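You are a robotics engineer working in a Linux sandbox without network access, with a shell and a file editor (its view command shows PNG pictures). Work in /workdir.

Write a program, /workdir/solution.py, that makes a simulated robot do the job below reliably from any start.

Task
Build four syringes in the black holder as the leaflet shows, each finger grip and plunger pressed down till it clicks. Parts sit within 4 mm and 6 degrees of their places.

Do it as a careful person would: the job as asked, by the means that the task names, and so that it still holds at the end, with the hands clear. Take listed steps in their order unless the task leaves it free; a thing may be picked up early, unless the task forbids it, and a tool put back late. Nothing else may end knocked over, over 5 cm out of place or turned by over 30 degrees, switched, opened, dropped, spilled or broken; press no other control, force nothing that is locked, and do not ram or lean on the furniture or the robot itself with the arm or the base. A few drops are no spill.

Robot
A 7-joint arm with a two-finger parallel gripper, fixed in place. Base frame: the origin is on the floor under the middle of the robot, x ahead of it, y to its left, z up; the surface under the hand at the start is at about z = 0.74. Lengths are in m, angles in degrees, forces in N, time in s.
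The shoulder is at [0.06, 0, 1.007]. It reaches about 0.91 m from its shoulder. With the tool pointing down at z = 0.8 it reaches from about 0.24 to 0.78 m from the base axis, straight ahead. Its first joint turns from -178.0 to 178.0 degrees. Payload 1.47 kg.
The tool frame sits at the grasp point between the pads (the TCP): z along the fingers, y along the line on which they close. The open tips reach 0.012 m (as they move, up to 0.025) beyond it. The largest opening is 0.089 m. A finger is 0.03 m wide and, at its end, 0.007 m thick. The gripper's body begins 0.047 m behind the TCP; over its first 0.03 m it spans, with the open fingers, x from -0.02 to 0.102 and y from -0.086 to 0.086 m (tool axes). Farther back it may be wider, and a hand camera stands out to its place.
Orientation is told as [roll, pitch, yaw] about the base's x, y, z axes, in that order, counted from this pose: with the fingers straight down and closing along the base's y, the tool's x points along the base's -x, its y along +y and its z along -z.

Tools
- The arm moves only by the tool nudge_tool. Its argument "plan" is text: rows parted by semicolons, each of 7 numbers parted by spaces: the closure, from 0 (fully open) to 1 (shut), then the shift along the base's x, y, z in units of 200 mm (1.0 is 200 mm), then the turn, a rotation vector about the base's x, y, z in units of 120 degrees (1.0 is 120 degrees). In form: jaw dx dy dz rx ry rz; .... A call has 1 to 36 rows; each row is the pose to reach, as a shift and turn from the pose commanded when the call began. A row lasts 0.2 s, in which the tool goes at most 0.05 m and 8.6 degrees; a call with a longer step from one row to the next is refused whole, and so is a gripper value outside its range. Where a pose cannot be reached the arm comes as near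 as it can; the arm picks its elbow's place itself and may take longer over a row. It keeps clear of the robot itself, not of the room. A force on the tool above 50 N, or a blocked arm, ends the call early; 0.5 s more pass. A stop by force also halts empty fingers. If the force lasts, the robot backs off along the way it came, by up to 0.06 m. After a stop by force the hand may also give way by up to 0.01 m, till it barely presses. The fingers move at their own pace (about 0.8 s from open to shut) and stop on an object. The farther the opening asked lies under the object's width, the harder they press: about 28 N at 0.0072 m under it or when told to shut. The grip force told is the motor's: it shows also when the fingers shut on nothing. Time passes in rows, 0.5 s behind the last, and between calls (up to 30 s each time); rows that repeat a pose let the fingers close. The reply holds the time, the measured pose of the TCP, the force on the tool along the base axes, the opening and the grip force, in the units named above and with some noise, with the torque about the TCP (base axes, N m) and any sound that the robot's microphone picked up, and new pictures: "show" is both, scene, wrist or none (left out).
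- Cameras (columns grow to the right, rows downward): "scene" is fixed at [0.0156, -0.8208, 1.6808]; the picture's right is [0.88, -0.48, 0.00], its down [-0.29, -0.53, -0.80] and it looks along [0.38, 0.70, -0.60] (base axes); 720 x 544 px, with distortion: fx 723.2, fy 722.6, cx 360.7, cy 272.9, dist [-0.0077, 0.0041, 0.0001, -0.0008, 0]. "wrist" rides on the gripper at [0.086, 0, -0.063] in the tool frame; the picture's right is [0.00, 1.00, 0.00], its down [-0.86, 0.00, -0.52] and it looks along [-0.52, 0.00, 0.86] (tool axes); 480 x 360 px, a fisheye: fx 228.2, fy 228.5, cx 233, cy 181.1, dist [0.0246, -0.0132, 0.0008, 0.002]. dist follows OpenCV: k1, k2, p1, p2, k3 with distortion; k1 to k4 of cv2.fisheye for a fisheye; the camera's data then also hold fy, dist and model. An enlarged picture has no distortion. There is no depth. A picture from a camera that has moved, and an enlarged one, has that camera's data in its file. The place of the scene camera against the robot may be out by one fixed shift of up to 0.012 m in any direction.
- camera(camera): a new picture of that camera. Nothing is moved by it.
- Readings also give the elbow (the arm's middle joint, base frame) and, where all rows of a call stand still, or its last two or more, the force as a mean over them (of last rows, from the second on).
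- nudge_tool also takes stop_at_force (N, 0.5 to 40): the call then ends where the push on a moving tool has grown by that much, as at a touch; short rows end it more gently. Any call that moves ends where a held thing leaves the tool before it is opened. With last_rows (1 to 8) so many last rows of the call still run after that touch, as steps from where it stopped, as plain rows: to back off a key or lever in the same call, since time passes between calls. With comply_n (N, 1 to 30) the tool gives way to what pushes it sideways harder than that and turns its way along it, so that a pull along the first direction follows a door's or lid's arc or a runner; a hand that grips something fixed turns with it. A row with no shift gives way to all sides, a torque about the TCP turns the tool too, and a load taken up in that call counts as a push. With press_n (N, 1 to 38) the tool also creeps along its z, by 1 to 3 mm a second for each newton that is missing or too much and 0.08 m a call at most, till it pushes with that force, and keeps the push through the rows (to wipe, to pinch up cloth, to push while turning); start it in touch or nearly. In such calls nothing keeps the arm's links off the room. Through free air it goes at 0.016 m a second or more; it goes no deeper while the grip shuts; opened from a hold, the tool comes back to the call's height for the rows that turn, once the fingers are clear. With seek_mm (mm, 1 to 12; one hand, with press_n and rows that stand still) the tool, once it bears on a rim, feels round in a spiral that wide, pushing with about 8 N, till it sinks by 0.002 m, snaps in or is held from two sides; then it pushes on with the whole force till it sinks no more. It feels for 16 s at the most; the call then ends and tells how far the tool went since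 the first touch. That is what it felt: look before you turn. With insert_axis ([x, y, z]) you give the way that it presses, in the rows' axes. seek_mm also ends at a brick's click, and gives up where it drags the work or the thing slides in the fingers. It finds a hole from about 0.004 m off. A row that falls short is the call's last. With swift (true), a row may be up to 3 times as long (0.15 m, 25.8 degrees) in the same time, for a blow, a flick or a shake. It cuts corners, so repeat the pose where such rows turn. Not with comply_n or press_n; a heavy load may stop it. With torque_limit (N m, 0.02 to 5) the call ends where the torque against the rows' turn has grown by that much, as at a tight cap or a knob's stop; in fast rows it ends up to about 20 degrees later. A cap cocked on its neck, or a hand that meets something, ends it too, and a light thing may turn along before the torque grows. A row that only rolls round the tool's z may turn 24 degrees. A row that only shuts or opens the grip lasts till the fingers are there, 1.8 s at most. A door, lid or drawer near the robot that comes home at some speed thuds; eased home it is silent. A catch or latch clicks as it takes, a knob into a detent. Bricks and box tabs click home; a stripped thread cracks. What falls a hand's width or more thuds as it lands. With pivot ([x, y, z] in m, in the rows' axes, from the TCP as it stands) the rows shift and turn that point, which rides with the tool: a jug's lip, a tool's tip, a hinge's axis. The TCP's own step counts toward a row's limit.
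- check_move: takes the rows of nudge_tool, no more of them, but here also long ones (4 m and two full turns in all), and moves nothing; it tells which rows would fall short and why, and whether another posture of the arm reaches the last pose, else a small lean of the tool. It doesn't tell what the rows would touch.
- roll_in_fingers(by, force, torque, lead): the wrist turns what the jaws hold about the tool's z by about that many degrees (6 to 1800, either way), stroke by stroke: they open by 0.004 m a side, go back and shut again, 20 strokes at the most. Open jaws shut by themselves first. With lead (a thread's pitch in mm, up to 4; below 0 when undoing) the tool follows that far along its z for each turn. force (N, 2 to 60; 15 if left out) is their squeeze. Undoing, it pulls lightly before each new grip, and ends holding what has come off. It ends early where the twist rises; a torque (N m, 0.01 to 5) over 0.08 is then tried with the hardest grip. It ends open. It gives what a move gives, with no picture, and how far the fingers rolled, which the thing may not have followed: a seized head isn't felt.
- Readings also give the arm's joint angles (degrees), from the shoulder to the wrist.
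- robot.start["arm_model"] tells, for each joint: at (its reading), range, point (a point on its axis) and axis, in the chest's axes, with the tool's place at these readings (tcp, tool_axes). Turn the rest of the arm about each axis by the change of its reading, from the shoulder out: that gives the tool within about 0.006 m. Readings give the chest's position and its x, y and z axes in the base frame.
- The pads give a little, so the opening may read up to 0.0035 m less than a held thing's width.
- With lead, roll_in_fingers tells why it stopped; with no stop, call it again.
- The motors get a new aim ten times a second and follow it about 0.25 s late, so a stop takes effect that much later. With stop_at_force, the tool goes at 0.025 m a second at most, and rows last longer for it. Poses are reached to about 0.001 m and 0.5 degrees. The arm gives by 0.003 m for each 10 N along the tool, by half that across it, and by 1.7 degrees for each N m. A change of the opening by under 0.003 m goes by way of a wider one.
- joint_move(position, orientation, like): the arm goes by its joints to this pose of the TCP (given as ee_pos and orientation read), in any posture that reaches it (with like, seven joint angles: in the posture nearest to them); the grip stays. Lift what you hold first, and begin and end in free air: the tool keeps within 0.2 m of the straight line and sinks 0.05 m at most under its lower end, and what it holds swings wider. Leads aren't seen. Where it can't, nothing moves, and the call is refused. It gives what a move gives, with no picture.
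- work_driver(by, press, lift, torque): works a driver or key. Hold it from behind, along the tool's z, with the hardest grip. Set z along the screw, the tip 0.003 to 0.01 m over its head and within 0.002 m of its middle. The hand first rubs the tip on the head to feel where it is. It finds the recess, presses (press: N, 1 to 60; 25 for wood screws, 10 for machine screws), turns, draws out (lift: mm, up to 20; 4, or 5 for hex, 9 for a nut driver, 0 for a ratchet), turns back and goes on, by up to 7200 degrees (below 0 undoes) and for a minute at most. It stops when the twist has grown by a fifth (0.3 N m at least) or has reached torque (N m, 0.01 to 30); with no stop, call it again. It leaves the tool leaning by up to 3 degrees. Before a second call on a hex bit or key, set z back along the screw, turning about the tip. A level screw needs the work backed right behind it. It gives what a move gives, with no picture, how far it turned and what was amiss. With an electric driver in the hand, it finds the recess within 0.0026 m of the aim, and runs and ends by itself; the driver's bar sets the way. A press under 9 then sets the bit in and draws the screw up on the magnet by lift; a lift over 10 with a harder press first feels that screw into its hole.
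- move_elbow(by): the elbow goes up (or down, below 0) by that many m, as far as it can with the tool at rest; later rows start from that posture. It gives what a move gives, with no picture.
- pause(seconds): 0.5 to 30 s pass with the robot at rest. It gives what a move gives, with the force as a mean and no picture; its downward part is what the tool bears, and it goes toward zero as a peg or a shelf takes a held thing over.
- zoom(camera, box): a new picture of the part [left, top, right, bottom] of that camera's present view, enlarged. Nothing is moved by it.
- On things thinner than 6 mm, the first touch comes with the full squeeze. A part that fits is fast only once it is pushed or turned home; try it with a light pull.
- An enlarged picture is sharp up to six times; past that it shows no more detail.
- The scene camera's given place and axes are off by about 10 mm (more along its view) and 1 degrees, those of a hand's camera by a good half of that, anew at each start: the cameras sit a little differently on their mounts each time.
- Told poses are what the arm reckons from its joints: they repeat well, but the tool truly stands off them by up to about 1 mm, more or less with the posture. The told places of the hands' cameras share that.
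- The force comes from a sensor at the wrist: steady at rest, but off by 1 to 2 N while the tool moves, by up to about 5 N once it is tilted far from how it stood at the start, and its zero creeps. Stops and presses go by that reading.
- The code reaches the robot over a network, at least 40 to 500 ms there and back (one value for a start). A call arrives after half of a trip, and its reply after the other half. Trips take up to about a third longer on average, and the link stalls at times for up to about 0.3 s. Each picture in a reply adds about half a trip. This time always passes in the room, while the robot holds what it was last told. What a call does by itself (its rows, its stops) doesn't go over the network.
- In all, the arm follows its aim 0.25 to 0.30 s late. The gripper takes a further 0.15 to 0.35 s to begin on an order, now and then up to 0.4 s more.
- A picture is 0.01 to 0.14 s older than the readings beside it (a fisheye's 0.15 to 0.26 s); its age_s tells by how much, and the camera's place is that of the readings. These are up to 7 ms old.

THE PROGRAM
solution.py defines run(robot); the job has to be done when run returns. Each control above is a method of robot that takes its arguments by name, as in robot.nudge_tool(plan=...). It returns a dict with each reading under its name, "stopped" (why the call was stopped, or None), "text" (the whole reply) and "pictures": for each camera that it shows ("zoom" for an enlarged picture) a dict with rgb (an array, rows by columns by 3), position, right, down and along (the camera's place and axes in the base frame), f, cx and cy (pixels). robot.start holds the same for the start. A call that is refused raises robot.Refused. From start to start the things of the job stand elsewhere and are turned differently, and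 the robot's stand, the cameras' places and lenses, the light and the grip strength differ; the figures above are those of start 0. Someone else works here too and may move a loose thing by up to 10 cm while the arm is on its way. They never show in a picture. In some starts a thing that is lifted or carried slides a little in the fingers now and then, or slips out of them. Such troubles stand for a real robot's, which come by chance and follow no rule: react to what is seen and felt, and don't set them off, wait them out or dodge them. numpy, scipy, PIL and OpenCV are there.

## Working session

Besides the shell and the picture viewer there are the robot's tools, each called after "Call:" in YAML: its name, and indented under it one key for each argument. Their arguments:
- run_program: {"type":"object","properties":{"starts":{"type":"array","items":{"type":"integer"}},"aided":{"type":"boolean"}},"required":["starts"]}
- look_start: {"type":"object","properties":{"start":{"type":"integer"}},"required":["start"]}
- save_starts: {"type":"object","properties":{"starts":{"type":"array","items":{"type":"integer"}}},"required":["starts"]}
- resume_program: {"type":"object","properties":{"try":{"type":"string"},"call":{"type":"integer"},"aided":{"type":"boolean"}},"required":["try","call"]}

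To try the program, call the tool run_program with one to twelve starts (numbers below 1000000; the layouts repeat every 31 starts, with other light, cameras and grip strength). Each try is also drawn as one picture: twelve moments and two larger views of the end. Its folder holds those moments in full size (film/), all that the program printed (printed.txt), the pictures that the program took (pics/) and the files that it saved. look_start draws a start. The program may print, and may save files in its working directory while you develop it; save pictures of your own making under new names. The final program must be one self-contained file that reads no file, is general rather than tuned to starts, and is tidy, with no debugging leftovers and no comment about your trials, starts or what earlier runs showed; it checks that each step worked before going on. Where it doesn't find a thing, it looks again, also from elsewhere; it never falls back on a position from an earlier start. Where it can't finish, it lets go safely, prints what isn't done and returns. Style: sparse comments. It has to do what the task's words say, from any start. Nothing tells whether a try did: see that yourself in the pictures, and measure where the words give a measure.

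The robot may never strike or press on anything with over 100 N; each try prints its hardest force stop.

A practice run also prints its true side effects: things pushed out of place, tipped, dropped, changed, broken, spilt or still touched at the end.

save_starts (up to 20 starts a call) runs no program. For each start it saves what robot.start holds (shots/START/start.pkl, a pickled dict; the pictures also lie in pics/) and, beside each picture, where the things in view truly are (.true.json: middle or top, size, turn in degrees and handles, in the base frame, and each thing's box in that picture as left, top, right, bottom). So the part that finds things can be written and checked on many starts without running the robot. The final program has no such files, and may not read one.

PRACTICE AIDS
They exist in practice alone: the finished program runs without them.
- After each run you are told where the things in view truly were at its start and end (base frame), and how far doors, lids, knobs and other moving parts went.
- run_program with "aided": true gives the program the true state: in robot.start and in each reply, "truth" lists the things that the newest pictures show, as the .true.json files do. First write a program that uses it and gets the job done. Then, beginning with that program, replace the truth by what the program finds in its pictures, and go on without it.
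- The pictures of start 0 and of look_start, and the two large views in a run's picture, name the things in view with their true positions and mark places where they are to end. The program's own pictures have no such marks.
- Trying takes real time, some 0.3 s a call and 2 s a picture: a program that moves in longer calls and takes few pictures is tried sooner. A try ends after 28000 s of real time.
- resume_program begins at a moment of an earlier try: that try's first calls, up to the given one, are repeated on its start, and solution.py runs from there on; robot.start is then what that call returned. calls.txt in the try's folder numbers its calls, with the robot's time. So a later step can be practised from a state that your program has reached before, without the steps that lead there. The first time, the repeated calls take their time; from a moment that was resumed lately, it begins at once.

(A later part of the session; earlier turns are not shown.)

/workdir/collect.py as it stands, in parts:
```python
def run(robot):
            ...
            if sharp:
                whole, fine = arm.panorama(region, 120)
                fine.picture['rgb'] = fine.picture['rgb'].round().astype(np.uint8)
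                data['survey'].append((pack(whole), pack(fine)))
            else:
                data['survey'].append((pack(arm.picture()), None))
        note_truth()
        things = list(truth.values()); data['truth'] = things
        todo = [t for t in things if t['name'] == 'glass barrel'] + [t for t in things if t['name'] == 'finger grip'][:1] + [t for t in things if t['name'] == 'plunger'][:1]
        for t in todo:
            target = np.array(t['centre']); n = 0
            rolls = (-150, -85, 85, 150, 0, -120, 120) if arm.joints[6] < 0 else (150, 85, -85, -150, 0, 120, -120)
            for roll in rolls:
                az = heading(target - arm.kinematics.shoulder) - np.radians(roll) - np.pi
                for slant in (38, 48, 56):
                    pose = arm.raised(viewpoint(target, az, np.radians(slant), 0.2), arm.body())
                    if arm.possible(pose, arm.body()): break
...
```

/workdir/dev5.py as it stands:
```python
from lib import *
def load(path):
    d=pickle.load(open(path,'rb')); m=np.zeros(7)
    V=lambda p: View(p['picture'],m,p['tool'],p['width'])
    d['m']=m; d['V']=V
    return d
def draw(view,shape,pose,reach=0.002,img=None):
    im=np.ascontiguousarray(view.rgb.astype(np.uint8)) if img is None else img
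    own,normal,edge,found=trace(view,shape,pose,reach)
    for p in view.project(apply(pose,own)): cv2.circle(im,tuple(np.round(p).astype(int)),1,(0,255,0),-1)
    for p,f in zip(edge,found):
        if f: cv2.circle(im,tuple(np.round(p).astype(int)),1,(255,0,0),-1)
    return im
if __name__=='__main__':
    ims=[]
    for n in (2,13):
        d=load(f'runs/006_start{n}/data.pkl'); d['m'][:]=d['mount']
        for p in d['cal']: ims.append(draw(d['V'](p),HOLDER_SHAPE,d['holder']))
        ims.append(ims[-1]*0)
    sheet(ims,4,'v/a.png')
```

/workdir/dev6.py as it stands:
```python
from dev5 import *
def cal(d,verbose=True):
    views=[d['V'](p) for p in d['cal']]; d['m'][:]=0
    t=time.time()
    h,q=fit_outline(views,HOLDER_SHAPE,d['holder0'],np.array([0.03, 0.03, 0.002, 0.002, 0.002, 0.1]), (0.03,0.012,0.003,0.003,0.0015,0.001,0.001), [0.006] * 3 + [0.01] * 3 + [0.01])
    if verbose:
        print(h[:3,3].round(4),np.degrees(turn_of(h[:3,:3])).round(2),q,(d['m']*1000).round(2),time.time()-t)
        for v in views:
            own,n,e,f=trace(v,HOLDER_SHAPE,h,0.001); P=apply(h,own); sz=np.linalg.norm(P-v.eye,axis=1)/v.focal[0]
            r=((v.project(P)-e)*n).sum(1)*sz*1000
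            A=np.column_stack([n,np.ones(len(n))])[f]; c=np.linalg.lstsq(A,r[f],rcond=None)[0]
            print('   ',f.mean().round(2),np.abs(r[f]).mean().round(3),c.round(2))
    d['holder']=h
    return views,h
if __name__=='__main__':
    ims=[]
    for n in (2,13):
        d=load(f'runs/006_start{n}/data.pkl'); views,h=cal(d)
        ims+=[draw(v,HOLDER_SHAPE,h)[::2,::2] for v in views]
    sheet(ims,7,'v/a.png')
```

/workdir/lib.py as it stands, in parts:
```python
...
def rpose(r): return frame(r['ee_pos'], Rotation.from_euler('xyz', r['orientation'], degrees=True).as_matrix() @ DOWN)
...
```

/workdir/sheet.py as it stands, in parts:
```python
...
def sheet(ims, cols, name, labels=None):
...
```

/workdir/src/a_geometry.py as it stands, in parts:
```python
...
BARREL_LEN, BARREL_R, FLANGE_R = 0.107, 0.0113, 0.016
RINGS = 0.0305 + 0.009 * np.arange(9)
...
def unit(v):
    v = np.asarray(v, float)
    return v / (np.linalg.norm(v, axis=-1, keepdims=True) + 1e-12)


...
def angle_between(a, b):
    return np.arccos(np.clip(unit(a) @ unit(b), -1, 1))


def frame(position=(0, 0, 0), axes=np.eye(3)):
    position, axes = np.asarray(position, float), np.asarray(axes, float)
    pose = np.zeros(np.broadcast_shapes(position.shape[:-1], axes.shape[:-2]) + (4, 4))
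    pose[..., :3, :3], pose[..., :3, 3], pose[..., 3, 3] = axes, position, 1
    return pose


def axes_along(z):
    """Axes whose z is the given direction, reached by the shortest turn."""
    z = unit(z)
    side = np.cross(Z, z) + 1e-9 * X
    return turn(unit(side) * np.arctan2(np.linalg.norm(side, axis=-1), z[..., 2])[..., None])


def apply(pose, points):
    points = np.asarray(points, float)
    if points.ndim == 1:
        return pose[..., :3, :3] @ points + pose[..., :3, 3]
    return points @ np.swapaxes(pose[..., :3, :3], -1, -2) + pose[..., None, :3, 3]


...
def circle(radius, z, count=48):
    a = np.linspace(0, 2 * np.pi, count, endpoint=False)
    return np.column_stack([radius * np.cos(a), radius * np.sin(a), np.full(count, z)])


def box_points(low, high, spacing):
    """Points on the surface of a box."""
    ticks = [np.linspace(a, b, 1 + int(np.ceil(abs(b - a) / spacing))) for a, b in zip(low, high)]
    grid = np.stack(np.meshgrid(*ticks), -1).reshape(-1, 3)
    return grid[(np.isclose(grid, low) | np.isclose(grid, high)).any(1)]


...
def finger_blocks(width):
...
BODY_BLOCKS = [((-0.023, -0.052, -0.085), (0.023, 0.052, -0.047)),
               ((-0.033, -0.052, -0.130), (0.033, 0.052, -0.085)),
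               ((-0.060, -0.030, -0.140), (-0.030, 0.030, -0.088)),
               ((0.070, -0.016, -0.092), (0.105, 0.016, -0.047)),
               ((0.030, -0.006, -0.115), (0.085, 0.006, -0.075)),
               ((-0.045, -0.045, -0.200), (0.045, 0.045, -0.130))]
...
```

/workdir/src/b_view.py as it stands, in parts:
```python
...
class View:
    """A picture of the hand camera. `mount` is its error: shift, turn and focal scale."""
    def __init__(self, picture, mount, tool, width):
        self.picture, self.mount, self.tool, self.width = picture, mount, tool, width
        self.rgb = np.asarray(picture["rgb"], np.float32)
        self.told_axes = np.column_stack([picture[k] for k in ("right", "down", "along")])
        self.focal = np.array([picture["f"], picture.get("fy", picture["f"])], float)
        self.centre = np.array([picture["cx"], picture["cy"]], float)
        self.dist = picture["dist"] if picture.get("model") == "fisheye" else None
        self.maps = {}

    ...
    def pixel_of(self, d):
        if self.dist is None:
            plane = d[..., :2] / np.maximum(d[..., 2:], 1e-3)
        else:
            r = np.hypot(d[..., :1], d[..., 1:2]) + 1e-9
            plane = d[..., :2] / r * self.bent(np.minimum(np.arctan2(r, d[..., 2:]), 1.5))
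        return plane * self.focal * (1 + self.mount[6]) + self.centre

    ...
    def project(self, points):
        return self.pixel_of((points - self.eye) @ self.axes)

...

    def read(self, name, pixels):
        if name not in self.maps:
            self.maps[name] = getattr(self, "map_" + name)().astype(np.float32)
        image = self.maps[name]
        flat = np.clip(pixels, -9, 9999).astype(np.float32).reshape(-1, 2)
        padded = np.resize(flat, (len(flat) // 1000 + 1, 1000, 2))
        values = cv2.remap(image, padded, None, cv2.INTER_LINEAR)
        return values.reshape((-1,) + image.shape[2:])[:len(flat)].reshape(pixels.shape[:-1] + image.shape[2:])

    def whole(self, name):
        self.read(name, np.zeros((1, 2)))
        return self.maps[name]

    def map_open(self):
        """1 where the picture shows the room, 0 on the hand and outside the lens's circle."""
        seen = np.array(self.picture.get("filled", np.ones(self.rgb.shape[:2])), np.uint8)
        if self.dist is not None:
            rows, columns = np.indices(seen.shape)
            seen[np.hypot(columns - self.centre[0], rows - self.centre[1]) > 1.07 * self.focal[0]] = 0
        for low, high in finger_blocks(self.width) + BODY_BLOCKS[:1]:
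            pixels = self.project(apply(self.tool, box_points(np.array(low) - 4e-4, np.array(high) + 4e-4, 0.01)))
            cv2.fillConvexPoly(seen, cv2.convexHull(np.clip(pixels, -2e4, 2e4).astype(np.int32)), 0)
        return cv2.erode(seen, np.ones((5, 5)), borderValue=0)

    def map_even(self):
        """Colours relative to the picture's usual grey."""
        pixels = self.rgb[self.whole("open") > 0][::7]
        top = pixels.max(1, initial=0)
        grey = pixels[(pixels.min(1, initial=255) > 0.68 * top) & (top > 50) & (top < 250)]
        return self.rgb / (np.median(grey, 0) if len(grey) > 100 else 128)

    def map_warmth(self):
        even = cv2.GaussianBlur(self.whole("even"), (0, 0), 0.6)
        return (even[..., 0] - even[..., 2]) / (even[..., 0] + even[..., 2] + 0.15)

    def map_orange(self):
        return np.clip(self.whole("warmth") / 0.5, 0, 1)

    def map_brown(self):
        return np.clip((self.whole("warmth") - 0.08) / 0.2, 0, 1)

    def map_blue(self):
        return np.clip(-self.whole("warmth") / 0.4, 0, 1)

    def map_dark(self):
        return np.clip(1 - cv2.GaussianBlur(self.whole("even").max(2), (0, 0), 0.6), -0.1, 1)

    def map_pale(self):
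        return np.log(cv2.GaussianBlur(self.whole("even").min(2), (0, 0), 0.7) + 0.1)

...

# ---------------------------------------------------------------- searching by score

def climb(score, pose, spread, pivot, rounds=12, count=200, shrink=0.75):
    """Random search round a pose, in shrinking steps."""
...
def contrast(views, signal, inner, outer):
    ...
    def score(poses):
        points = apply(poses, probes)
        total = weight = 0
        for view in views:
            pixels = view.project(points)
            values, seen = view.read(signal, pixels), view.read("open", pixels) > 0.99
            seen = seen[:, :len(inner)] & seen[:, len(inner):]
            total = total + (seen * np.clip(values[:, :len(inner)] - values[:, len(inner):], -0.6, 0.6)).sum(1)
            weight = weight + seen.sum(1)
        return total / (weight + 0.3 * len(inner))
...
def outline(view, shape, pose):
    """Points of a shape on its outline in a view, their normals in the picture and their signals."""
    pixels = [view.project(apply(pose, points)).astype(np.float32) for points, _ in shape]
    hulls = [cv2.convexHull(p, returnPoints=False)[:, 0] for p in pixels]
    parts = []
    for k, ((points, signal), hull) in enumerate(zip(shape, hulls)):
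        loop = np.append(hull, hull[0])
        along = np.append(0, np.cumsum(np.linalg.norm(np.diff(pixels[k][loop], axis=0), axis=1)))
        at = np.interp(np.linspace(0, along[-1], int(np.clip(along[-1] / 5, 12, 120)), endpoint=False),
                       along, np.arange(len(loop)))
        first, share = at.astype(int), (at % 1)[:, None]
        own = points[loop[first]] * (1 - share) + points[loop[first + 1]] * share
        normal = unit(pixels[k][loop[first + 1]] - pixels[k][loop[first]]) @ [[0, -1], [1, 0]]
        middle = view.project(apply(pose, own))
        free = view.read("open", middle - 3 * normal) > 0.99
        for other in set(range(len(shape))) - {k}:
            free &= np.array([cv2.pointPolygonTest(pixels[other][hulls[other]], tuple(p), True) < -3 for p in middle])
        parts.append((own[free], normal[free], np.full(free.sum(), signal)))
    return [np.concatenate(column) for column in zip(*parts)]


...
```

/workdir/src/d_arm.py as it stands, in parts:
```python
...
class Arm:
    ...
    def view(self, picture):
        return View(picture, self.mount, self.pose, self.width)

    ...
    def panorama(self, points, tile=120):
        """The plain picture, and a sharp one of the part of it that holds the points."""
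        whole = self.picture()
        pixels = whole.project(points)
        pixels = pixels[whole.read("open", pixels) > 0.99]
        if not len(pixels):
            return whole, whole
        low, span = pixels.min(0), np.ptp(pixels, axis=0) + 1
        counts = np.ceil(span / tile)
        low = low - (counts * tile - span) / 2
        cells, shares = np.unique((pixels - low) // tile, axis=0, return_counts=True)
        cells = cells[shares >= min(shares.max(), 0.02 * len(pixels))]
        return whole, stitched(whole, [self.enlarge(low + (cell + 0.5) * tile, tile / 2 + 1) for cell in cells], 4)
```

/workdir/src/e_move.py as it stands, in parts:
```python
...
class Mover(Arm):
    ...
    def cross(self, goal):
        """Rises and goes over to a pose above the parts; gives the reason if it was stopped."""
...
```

```bash
cd /workdir && python3 - <<'EOF'
p='/workdir/src/b_view.py'; s=open(p).read()
s=s.replace('self.rgb = np.asarray(picture["rgb"], np.float32)','self.rgb = np.asarray(picture["rgb"], np.uint8)')
old=s[s.index("    def read(self, name, pixels):"):s.index("# ---------------------------------------------------------------- searching by score")]
new='''    def whole(self, name):
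        if name not in self.maps:
            self.maps[name] = getattr(self, "map_" + name)()
        return self.maps[name]

    def read(self, name, pixels):
        image = self.whole(name)
        flat = np.clip(pixels, -9, 9999).astype(np.float32).reshape(-1, 2)
        values = cv2.remap(image, np.resize(flat, (len(flat) // 1000 + 1, 1000, 2)), None, cv2.INTER_LINEAR)
        return values.reshape((-1,) + image.shape[2:])[:len(flat)].reshape(pixels.shape[:-1] + image.shape[2:])

    def sees(self, pixels):
        return self.read("open", pixels) > 0

    def map_open(self):
        """1 where the picture shows the room, 0 on the hand and outside the lens's circle."""
        seen = np.array(self.picture.get("filled", np.ones(self.rgb.shape[:2], np.uint8)), np.uint8)
        if self.dist is not None:
            seen &= cv2.circle(np.zeros_like(seen), self.centre.astype(int), int(1.07 * self.focal[0]), 1, -1)
        for low, high in finger_blocks(self.width) + BODY_BLOCKS[:1]:
            pixels = self.project(apply(self.tool, box_points(np.array(low) - 4e-4, np.array(high) + 4e-4, 0.01)))
            cv2.fillConvexPoly(seen, cv2.convexHull(np.clip(pixels, -2e4, 2e4).astype(np.int32)), 0)
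        return cv2.erode(seen, np.ones((5, 5)), borderValue=0)

    def map_grey(self):
        pixels = self.rgb[::3, ::3][self.whole("open")[::3, ::3] > 0]
        top = pixels.max(1, initial=0)
        grey = pixels[(pixels.min(1, initial=255) > 0.68 * top) & (top > 50) & (top < 250)]
        return np.median(grey, 0) if len(grey) > 100 else np.full(3, 128)

    def even(self, channel):
        """A colour channel relative to the picture's usual grey."""
        return cv2.GaussianBlur(self.rgb[..., channel] / np.float32(self.whole("grey")[channel]), (0, 0), 0.6)

    def warmth(self):
        red, blue = self.even(0), self.even(2)
        return (red - blue) / (red + blue + 0.15)

    def map_orange(self):
        return np.clip(self.warmth() / 0.5, 0, 1)

    def map_brown(self):
        return np.clip((self.warmth() - 0.08) / 0.2, 0, 1)

    def map_blue(self):
        return np.clip(-self.warmth() / 0.4, 0, 1)

    def map_dark(self):
        return np.clip(1 - np.maximum(self.even(0), self.even(2)), -0.1, 1)

    def map_pale(self):
        return np.log(np.minimum(self.even(0), self.even(2)) + 0.1)

    def map_lines(self):
        """Thin dark lines, as vectors at twice the angle of their normals."""
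        dents = cv2.morphologyEx(np.log(self.even(0) + 0.15), cv2.MORPH_BLACKHAT, np.ones((7, 7)))
        dents = cv2.GaussianBlur(dents, (0, 0), 0.9)
        xx, yy, xy = (cv2.Sobel(dents, -1, *order, scale=-0.25) for order in ((2, 0), (0, 2), (1, 1)))
        lines = np.dstack([xx - yy, 2 * xy])
        lines *= ((xx + yy > 0) * self.whole("open") / (np.hypot(xx - yy, 2 * xy) + 0.03))[..., None]
        return lines

    def map_wide_lines(self):
        return cv2.GaussianBlur(self.whole("lines"), (0, 0), 1.5) * 1.8


def stitched(whole, tiles, scale):
    """The enlarged tiles of one fisheye view, joined to a sharper fisheye view."""
    size = tuple(int(n * scale) for n in whole.rgb.shape[1::-1])
    rays = whole.rays(np.dstack(np.indices(whole.rgb.shape[:2])[::-1]).astype(float))
    total, weight = np.zeros(size[::-1] + (3,), np.uint8), np.zeros(size[::-1], np.float32)
    for tile in sorted(tiles, key=lambda tile: tile.focal[0]):
        pixels = tile.pixel_of(rays @ tile.axes).astype(np.float32)
        inside = (pixels > 0).all(2) & (pixels < tile.rgb.shape[1::-1]).all(2)
        gain = np.median((whole.rgb[inside] + 1.0) / (cv2.remap(tile.rgb, pixels, None, cv2.INTER_LINEAR)[inside] + 1.0), 0)
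        left, top, width, height = cv2.boundingRect(inside.astype(np.uint8))
        pixels = cv2.resize(pixels[top:top + height, left:left + width], None, fx=scale, fy=scale)
        part = np.s_[top * scale:(top + height) * scale, left * scale:(left + width) * scale]
        depth = np.minimum(pixels - 2, np.float32(tile.rgb.shape[1::-1]) - 3 - pixels).min(2)
        share = np.where(weight[part] > 0, np.clip(depth / 20, 0, 1), depth > 0).astype(np.float32)
        evened = np.clip(tile.rgb * gain, 0, 255).astype(np.uint8)
        total[part] = cv2.blendLinear(cv2.remap(evened, pixels, None, cv2.INTER_CUBIC), total[part], share, 1 - share)
        weight[part] += share
    (f, fy), (cx, cy) = whole.focal * scale, (whole.centre + 0.5) * scale - 0.5
    picture = dict(whole.picture, rgb=total, f=f, fy=fy, cx=cx, cy=cy, filled=weight > 0)
    return View(picture, whole.mount, whole.tool, whole.width)


'''
s=s.replace(old,new)
import re
s=s.replace('view.read("open", pixels) > 0.99','view.sees(pixels)').replace('view.read("open", middle - 3 * normal) > 0.99','view.sees(middle - 3 * normal)')
open(p,'w').write(s)
p='/workdir/src/d_arm.py'; s=open(p).read()
s=s.replace('whole.read("open", pixels) > 0.99','whole.sees(pixels)')
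open(p,'w').write(s)
EOF
grep -n '"open"' src/*.py
cat > dev8.py <<'EOF'
from dev6 import *
import resource
L=pickle.load(open('runs/007_start5/log.pkl','rb'))
m=np.zeros(7)
idx=[i for i,l in enumerate(L) if l[0]=='camera' and L[i+1][0]=='zoom']
print(idx, resource.getrusage(0).ru_maxrss/1e3)
i=idx[0]; tool=rpose(L[i-1][2]); V=lambda p:View(p,m,tool,0.0888)
whole=V(L[i][2]['pictures']['wrist']); tiles=[]
while L[i+1][0]=='zoom': i+=1; tiles.append(V(L[i][2]['pictures']['zoom']))
print([round(t.focal[0]) for t in tiles])
t=time.time(); v=stitched(whole,tiles,4); print(time.time()-t, resource.getrusage(0).ru_maxrss/1e3)
l=v.whole('lines'); print(time.time()-t, resource.getrusage(0).ru_maxrss/1e3, l.dtype)
mag=np.linalg.norm(l,axis=2); ang=(np.arctan2(l[...,1],l[...,0])%(2*np.pi))/2/np.pi*180
hsv=np.dstack([ang,np.full_like(ang,255),np.clip(mag*330,0,255)]).astype(np.uint8)
sheet([v.rgb[500:1300,600:1560],cv2.cvtColor(hsv,cv2.COLOR_HSV2RGB)[500:1300,600:1560]],2,'v/a.png')
EOF
python3 dev8.py
```

```text
src/b_view.py:66:        return self.read("open", pixels) > 0
src/b_view.py:79:        pixels = self.rgb[::3, ::3][self.whole("open")[::3, ::3] > 0]
src/b_view.py:113:        lines *= ((xx + yy > 0) * self.whole("open") / (np.hypot(xx - yy, 2 * xy) + 0.03))[..., None]
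src/b_view.py:199:        rows, columns = np.nonzero((view.whole(signal) > least) & (view.whole("open") > 0))
[27, 39] 110.18
[257, 481, 587, 825, 637, 501, 724, 551]
0.38911867141723633 162.188
0.5122365951538086 232.748 float32
```

View /workdir/v/a.png

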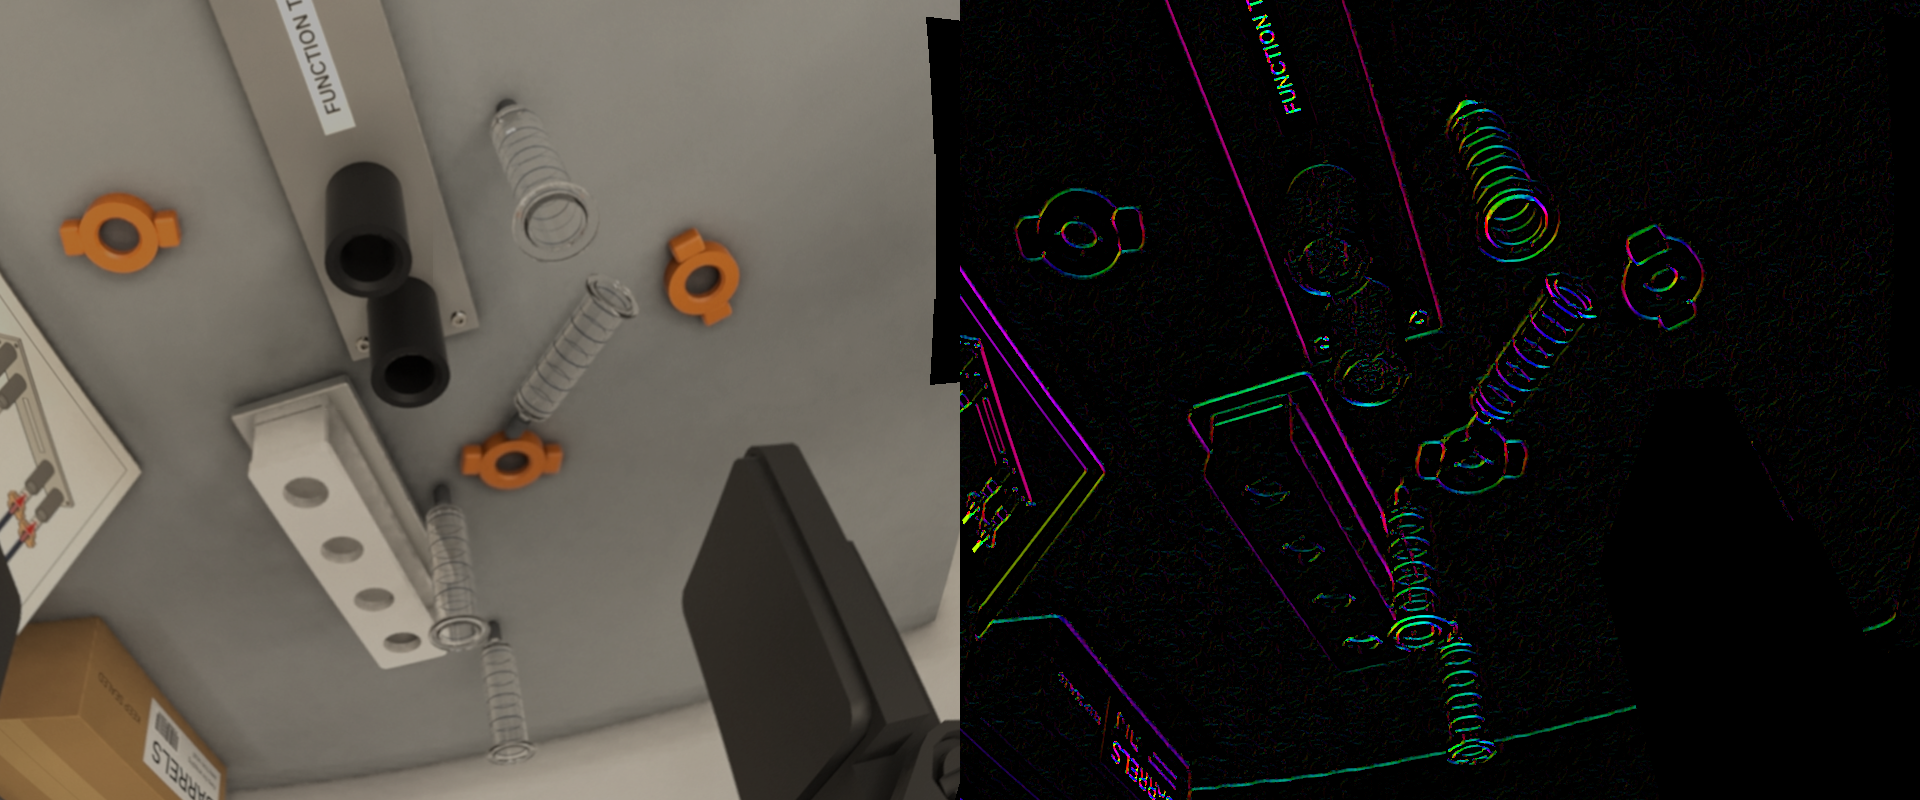

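```bash
cd /workdir && cat > data.py <<'EOF'
from dev6 import *
import os
PATHS={n:f'runs/007_start{n}/data.pkl' for n in (5,8,14)}
PATHS.update({n:f'runs/008_start{n}/data.pkl' for n in (0,4,6,7,9,10,11,12)})
PATHS.update({n:f'runs/006_start{n}/data.pkl' for n in (2,13)})
PATHS={n:p for n,p in sorted(PATHS.items()) if os.path.exists(p)}
def get(n):
    d=load(PATHS[n])
    if n in (2,13): cal(d,False)
    else: d['m'][:]=d['mount']
    return d
EOF
cat > dev9.py <<'EOF'
from data import *
def arcs(poses, eye, levels, radii, angles):
    tip, axis = poses[:, :3, 3], poses[:, :3, 2]
    side = unit(np.cross(axis, eye - tip)); front = np.cross(side, axis)
    around = np.cos(angles)[:,None]*front[:,None] + np.sin(angles)[:,None]*side[:,None]
    return tip[:,None,None] + levels[:,None,None]*axis[:,None,None] + radii[:,None,None]*around[:,None]
def along(view, name, points):
    pixels = view.project(points); t = unit(np.gradient(pixels, axis=2)); l = view.read(name, pixels)
    return l[...,0]*(t[...,1]**2-t[...,0]**2) - 2*l[...,1]*t[...,0]*t[...,1]
A=np.radians(np.linspace(-60,60,9))
def sc(views,name):
    return lambda P: sum(along(v,name,arcs(P,v.eye,RINGS,np.full(9,BARREL_R),A)).mean((1,2)) for v in views)/len(views)
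MID=np.array([0,0,0.0535])
if __name__=='__main__':
  acc={0:[],1:[]}; fits={}
  for n in PATHS:
    d=get(n); groups={}
    for t,p in d['close']:
        if t['name']=='glass barrel': groups.setdefault(tuple(t['centre']),[t,[]])[1].append(d['V'](p))
    for c,(t,views) in groups.items():
        tilt=np.radians(t['tilt']); N=1 if t['tilt']==0 else 720
        az=np.linspace(0,2*np.pi,N)
        ax=np.column_stack([np.sin(tilt)*np.cos(az),np.sin(tilt)*np.sin(az),np.full(N,np.cos(tilt))])
        S=frame(np.array(c)-ax*0.0535,axes_along(ax))
        P=S[sc(views,'wide_lines')(S).argmax()]
        P,v=climb(sc(views,'wide_lines'),P,[.002]*3+[.03]*3,MID)
        P,v=climb(sc(views,'lines'),P,[.001]*3+[.01]*3,MID)
        fits[(n,c)]=P
        print(n,c,t['tilt'],len(views),round(v,2),((apply(P,MID)-c)*1000).round(1),np.degrees(np.arccos(P[2,2])).round(1))
        R,Zz=np.meshgrid(np.arange(0.002,0.019,0.00025),np.arange(-0.003,0.112,0.00025))
        for v in views:
            ang=np.degrees(angle_between(v.eye-apply(P,MID),P[:3,2]))
            o=[along(v,'lines',arcs(P[None],v.eye,Zz.ravel(),R.ravel(),a)).mean(2).reshape(R.shape) for a in (np.radians(np.linspace(-75,75,15)),np.radians(np.linspace(105,255,15)))]
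            acc[int(ang>55)].append(o)
  pickle.dump(fits,open('fits.pkl','wb'))
  ims=[]
  for k in acc:
    print(k,len(acc[k]))
    for o in np.mean(acc[k],0):
        im=cv2.resize(np.clip(o*400+40,0,255).astype(np.uint8),None,fx=3,fy=3,interpolation=0); im=np.dstack([im]*3)
        for z in range(0,111,10): cv2.putText(im,str(z),(0,int((z+3)*12)+4),0,.4,(255,255,0))
        for r in (5,10,15): cv2.putText(im,str(r),((r-2)*12-4,12),0,.4,(0,255,255))
        ims.append(im)
  sheet(ims,4,'v/a.png')
EOF
python3 dev9.py
```

```text
0 (0.515, 0.351, 0.793) 0 2 0.6 [0.4 1.9 1.1] 1.0
0 (0.588, 0.23, 0.793) 0 2 0.53 [0.8 1.6 0.9] 1.0
0 (0.689, 0.377, 0.793) 0 2 0.53 [0.7 1.8 0.9] 1.3
0 (0.454, 0.164, 0.752) 87 2 0.52 [1.  1.1 1.3] 85.5
2 (0.495, 0.184, 0.793) 0 3 0.47 [1.1 0.5 0.8] 0.6
2 (0.553, 0.356, 0.793) 0 3 0.47 [ 1.  -0.3  0.8] 0.6
2 (0.475, 0.264, 0.793) 0 3 0.48 [0.7 0.1 0.6] 0.5
4 (0.548, 0.542, 0.793) 0 2 0.54 [-0.2 -0.2  0.4] 0.6
4 (0.653, 0.367, 0.793) 0 2 0.5 [-0.2 -0.   0.3] 0.7
4 (0.656, 0.613, 0.793) 0 2 0.51 [ 0.1 -0.6  1.2] 1.5
4 (0.626, 0.113, 0.793) 0 2 0.45 [-1.1 -0.7  1.7] 0.9
5 (0.464, 0.133, 0.793) 0 2 0.52 [0.2 0.7 0.5] 0.6
5 (0.553, 0.36, 0.793) 0 2 0.51 [0.  1.  0.6] 0.6
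5 (0.469, 0.281, 0.753) 88 2 0.44 [ 0.9  0.7 -0.6] 86.4
5 (0.552, 0.512, 0.793) 0 2 0.51 [0.2 1.2 0.6] 0.7
6 (0.579, 0.521, 0.793) 0 2 0.55 [ 0.8 -0.6  0.5] 0.7
6 (0.454, 0.212, 0.793) 0 2 0.52 [ 0.4 -0.3  0.5] 0.7
6 (0.633, 0.524, 0.793) 0 2 0.44 [ 1.1  0.1 -0.2] 0.9
6 (0.561, 0.13, 0.759) 90 2 0.34 [-0.4 -0.3  1.1] 92.7
7 (0.481, 0.448, 0.793) 0 2 0.46 [-0.8 -0.3  0.8] 0.6
7 (0.7, 0.562, 0.793) 0 1 0.6 [0.7 0.1 0.2] 1.1
7 (0.437, 0.311, 0.793) 0 2 0.45 [-1.  -0.6  0.8] 0.5
7 (0.688, 0.513, 0.793) 0 2 0.51 [-0.4  0.8  0.5] 1.2
8 (0.584, 0.2, 0.793) 0 2 0.54 [ 0.9 -0.9  1.9] 0.9
8 (0.492, 0.417, 0.793) 0 2 0.61 [ 1.1 -1.   1.2] 0.9
8 (0.624, 0.353, 0.793) 0 2 0.63 [ 0.8 -1.3  1.5] 0.9
8 (0.468, 0.334, 0.793) 0 2 0.6 [ 0.7 -0.3  1.3] 0.9
9 (0.66, 0.13, 0.793) 0 2 0.61 [-0.5 -0.1  0.8] 0.7
9 (0.475, 0.361, 0.793) 0 2 0.63 [-1.1  0.2  1.2] 0.8
9 (0.532, 0.34, 0.793) 0 2 0.63 [-1.2  0.4  1.1] 0.8
9 (0.541, 0.06, 0.759) 90 2 0.55 [-0.3  0.   0.9] 92.1
10 (0.77, 0.374, 0.793) 0 2 0.59 [ 0.  -1.4  1.1] 1.2
10 (0.499, 0.168, 0.793) 0 2 0.62 [-0.1 -1.5  1.3] 0.9
10 (0.709, 0.524, 0.793) 0 2 0.59 [ 0.4 -1.5  1.3] 1.5
10 (0.614, 0.321, 0.793) 0 2 0.63 [-0.1 -1.3  0.5] 0.7
11 (0.666, 0.464, 0.793) 0 2 0.61 [0.2 0.4 1.3] 1.4
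11 (0.51, 0.386, 0.793) 0 2 0.64 [-0.2  0.5  0.9] 0.9
11 (0.518, -0.024, 0.759) 90 2 0.62 [-1.  -0.1  0.1] 88.4
11 (0.427, -0.055, 0.793) 0 2 0.57 [-0.   0.5  0.8] 0.9
13 (0.442, 0.389, 0.793) 0 3 0.51 [0.8 0.3 0.4] 0.8
13 (0.439, 0.273, 0.793) 0 3 0.47 [1.1 0.  0.5] 0.6
13 (0.517, 0.224, 0.801) 12 3 0.47 [ 1.5  0.1 -0.3] 12.1
13 (0.593, 0.158, 0.753) 88 3 0.47 [ 1.4 -0.2 -0.5] 89.0
14 (0.694, -0.012, 0.793) 0 2 0.61 [0.6 1.  0.9] 0.7
14 (0.821, -0.013, 0.793) 0 2 0.61 [0.6 1.3 0.6] 0.7
14 (0.585, -0.031, 0.793) 0 2 0.6 [0.9 1.7 0.4] 0.7
14 (0.616, -0.203, 0.759) 90 2 0.31 [0.3 1.3 0.2] 89.2
0 85
1 15
```

View /workdir/v/a.png

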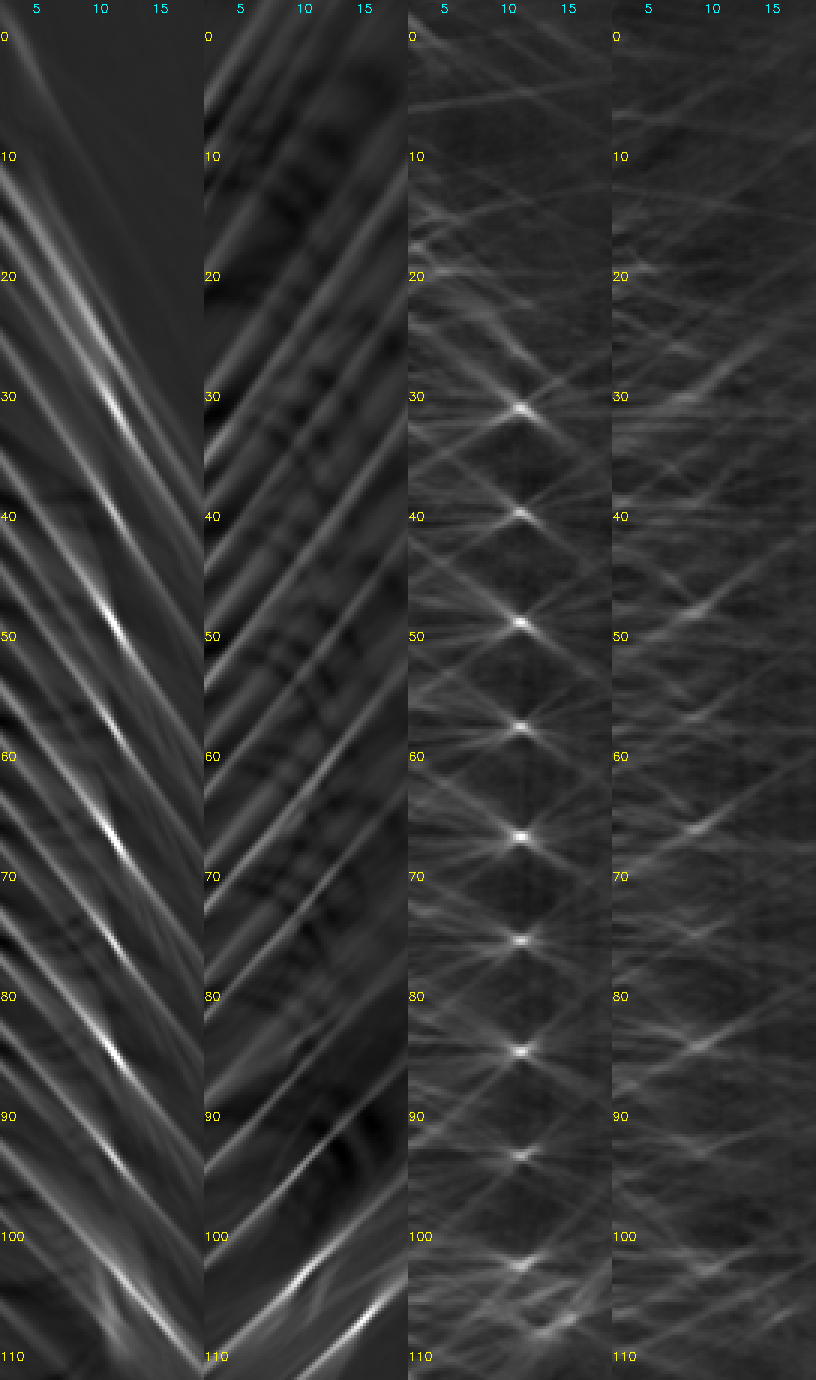

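```bash
cd /workdir && cat > dev10.py <<'EOF'
from dev9 import *
from scipy.optimize import minimize
fits=pickle.load(open('fits.pkl','rb'))
items=[]
for n in PATHS:
    d=get(n); groups={}
    for t,p in d['close']:
        if t['name']=='glass barrel': groups.setdefault(tuple(t['centre']),[t,[]])[1].append(d['V'](p))
    for c,(t,views) in groups.items():
        if len(views)<2: continue
        for v in views: v.whole('lines')
        P=fits[(n,c)]
        if t['tilt']==0: P=frame([*apply(P,MID)[:2],d['holder'][2,3]])
        items.append([views,P,t['tilt']==0])
    del d
def levels(p): return p[1]+p[2]*np.arange(9)+p[3]*(np.arange(9)%2)
def sc2(views,p): return lambda P: sum(along(v,'lines',arcs(P,v.eye,levels(p),np.full(9,p[0]),A)).mean((1,2)) for v in views)/len(views)
p=np.array([0.0112,0.0315,0.00893,-0.00025])
for it in range(4):
    for I in items:
        I[1],_=climb(sc2(I[0],p),I[1],[.0007,.0007,0,0,0,0] if I[2] else [.0005]*3+[.005]*3,MID,rounds=6,count=60)
    f=lambda x:-np.mean([sc2(I[0],x/1000)(I[1][None])[0] for I in items])
    r=minimize(f,p*1000,method='Nelder-Mead',options=dict(maxfev=100,initial_simplex=p*1000+np.vstack([np.zeros(4),np.diag([.2,.3,.03,.1])]))); p=r.x/1000
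    print(r.x.round(3),r.fun)
tl=[]
for I in items:
    if I[2]:
        Q,v=climb(sc2(I[0],p),I[1],[.0005]*3+[.005]*3,MID); tl.append([np.degrees(np.arccos(Q[2,2])),*(apply(Q,MID)-apply(I[1],MID))*1000])
print(np.mean(tl,0).round(2),np.std(tl,0).round(2))
R,Zz=np.meshgrid(np.arange(0.008,0.019,0.0001),np.arange(0.098,0.111,0.0001))
ims=[]
for a0,a1 in ((-60,60),(60,120),(120,240)):
    o=np.mean([along(v,'lines',arcs(I[1][None],v.eye,Zz.ravel(),R.ravel(),np.radians(np.linspace(a0,a1,9)))).mean(2).reshape(R.shape) for I in items if I[2] for v in I[0]],0)
    im=cv2.resize(np.clip(o*400+40,0,255).astype(np.uint8),None,fx=4,fy=4,interpolation=0); im=np.dstack([im]*3)
    for z in range(99,111): cv2.putText(im,str(z),(0,int((z-98)*40)+4),0,.4,(255,255,0))
    for r in range(9,19): cv2.putText(im,str(r),((r-8)*40-4,12),0,.4,(0,255,255))
    ims.append(im)
sheet(ims,3,'v/a.png')
EOF
python3 dev10.py
```

```text
[11.23  31.842  8.835 -0.263] -0.5089740557688329
[11.275 31.884  8.825 -0.274] -0.5422436567118808
[11.314 31.893  8.82  -0.265] -0.5572569758041014
[11.346 31.888  8.817 -0.262] -0.5660301823343533
[ 0.15  0.21  0.18 -0.41] [0.08 0.23 0.34 0.29]
```

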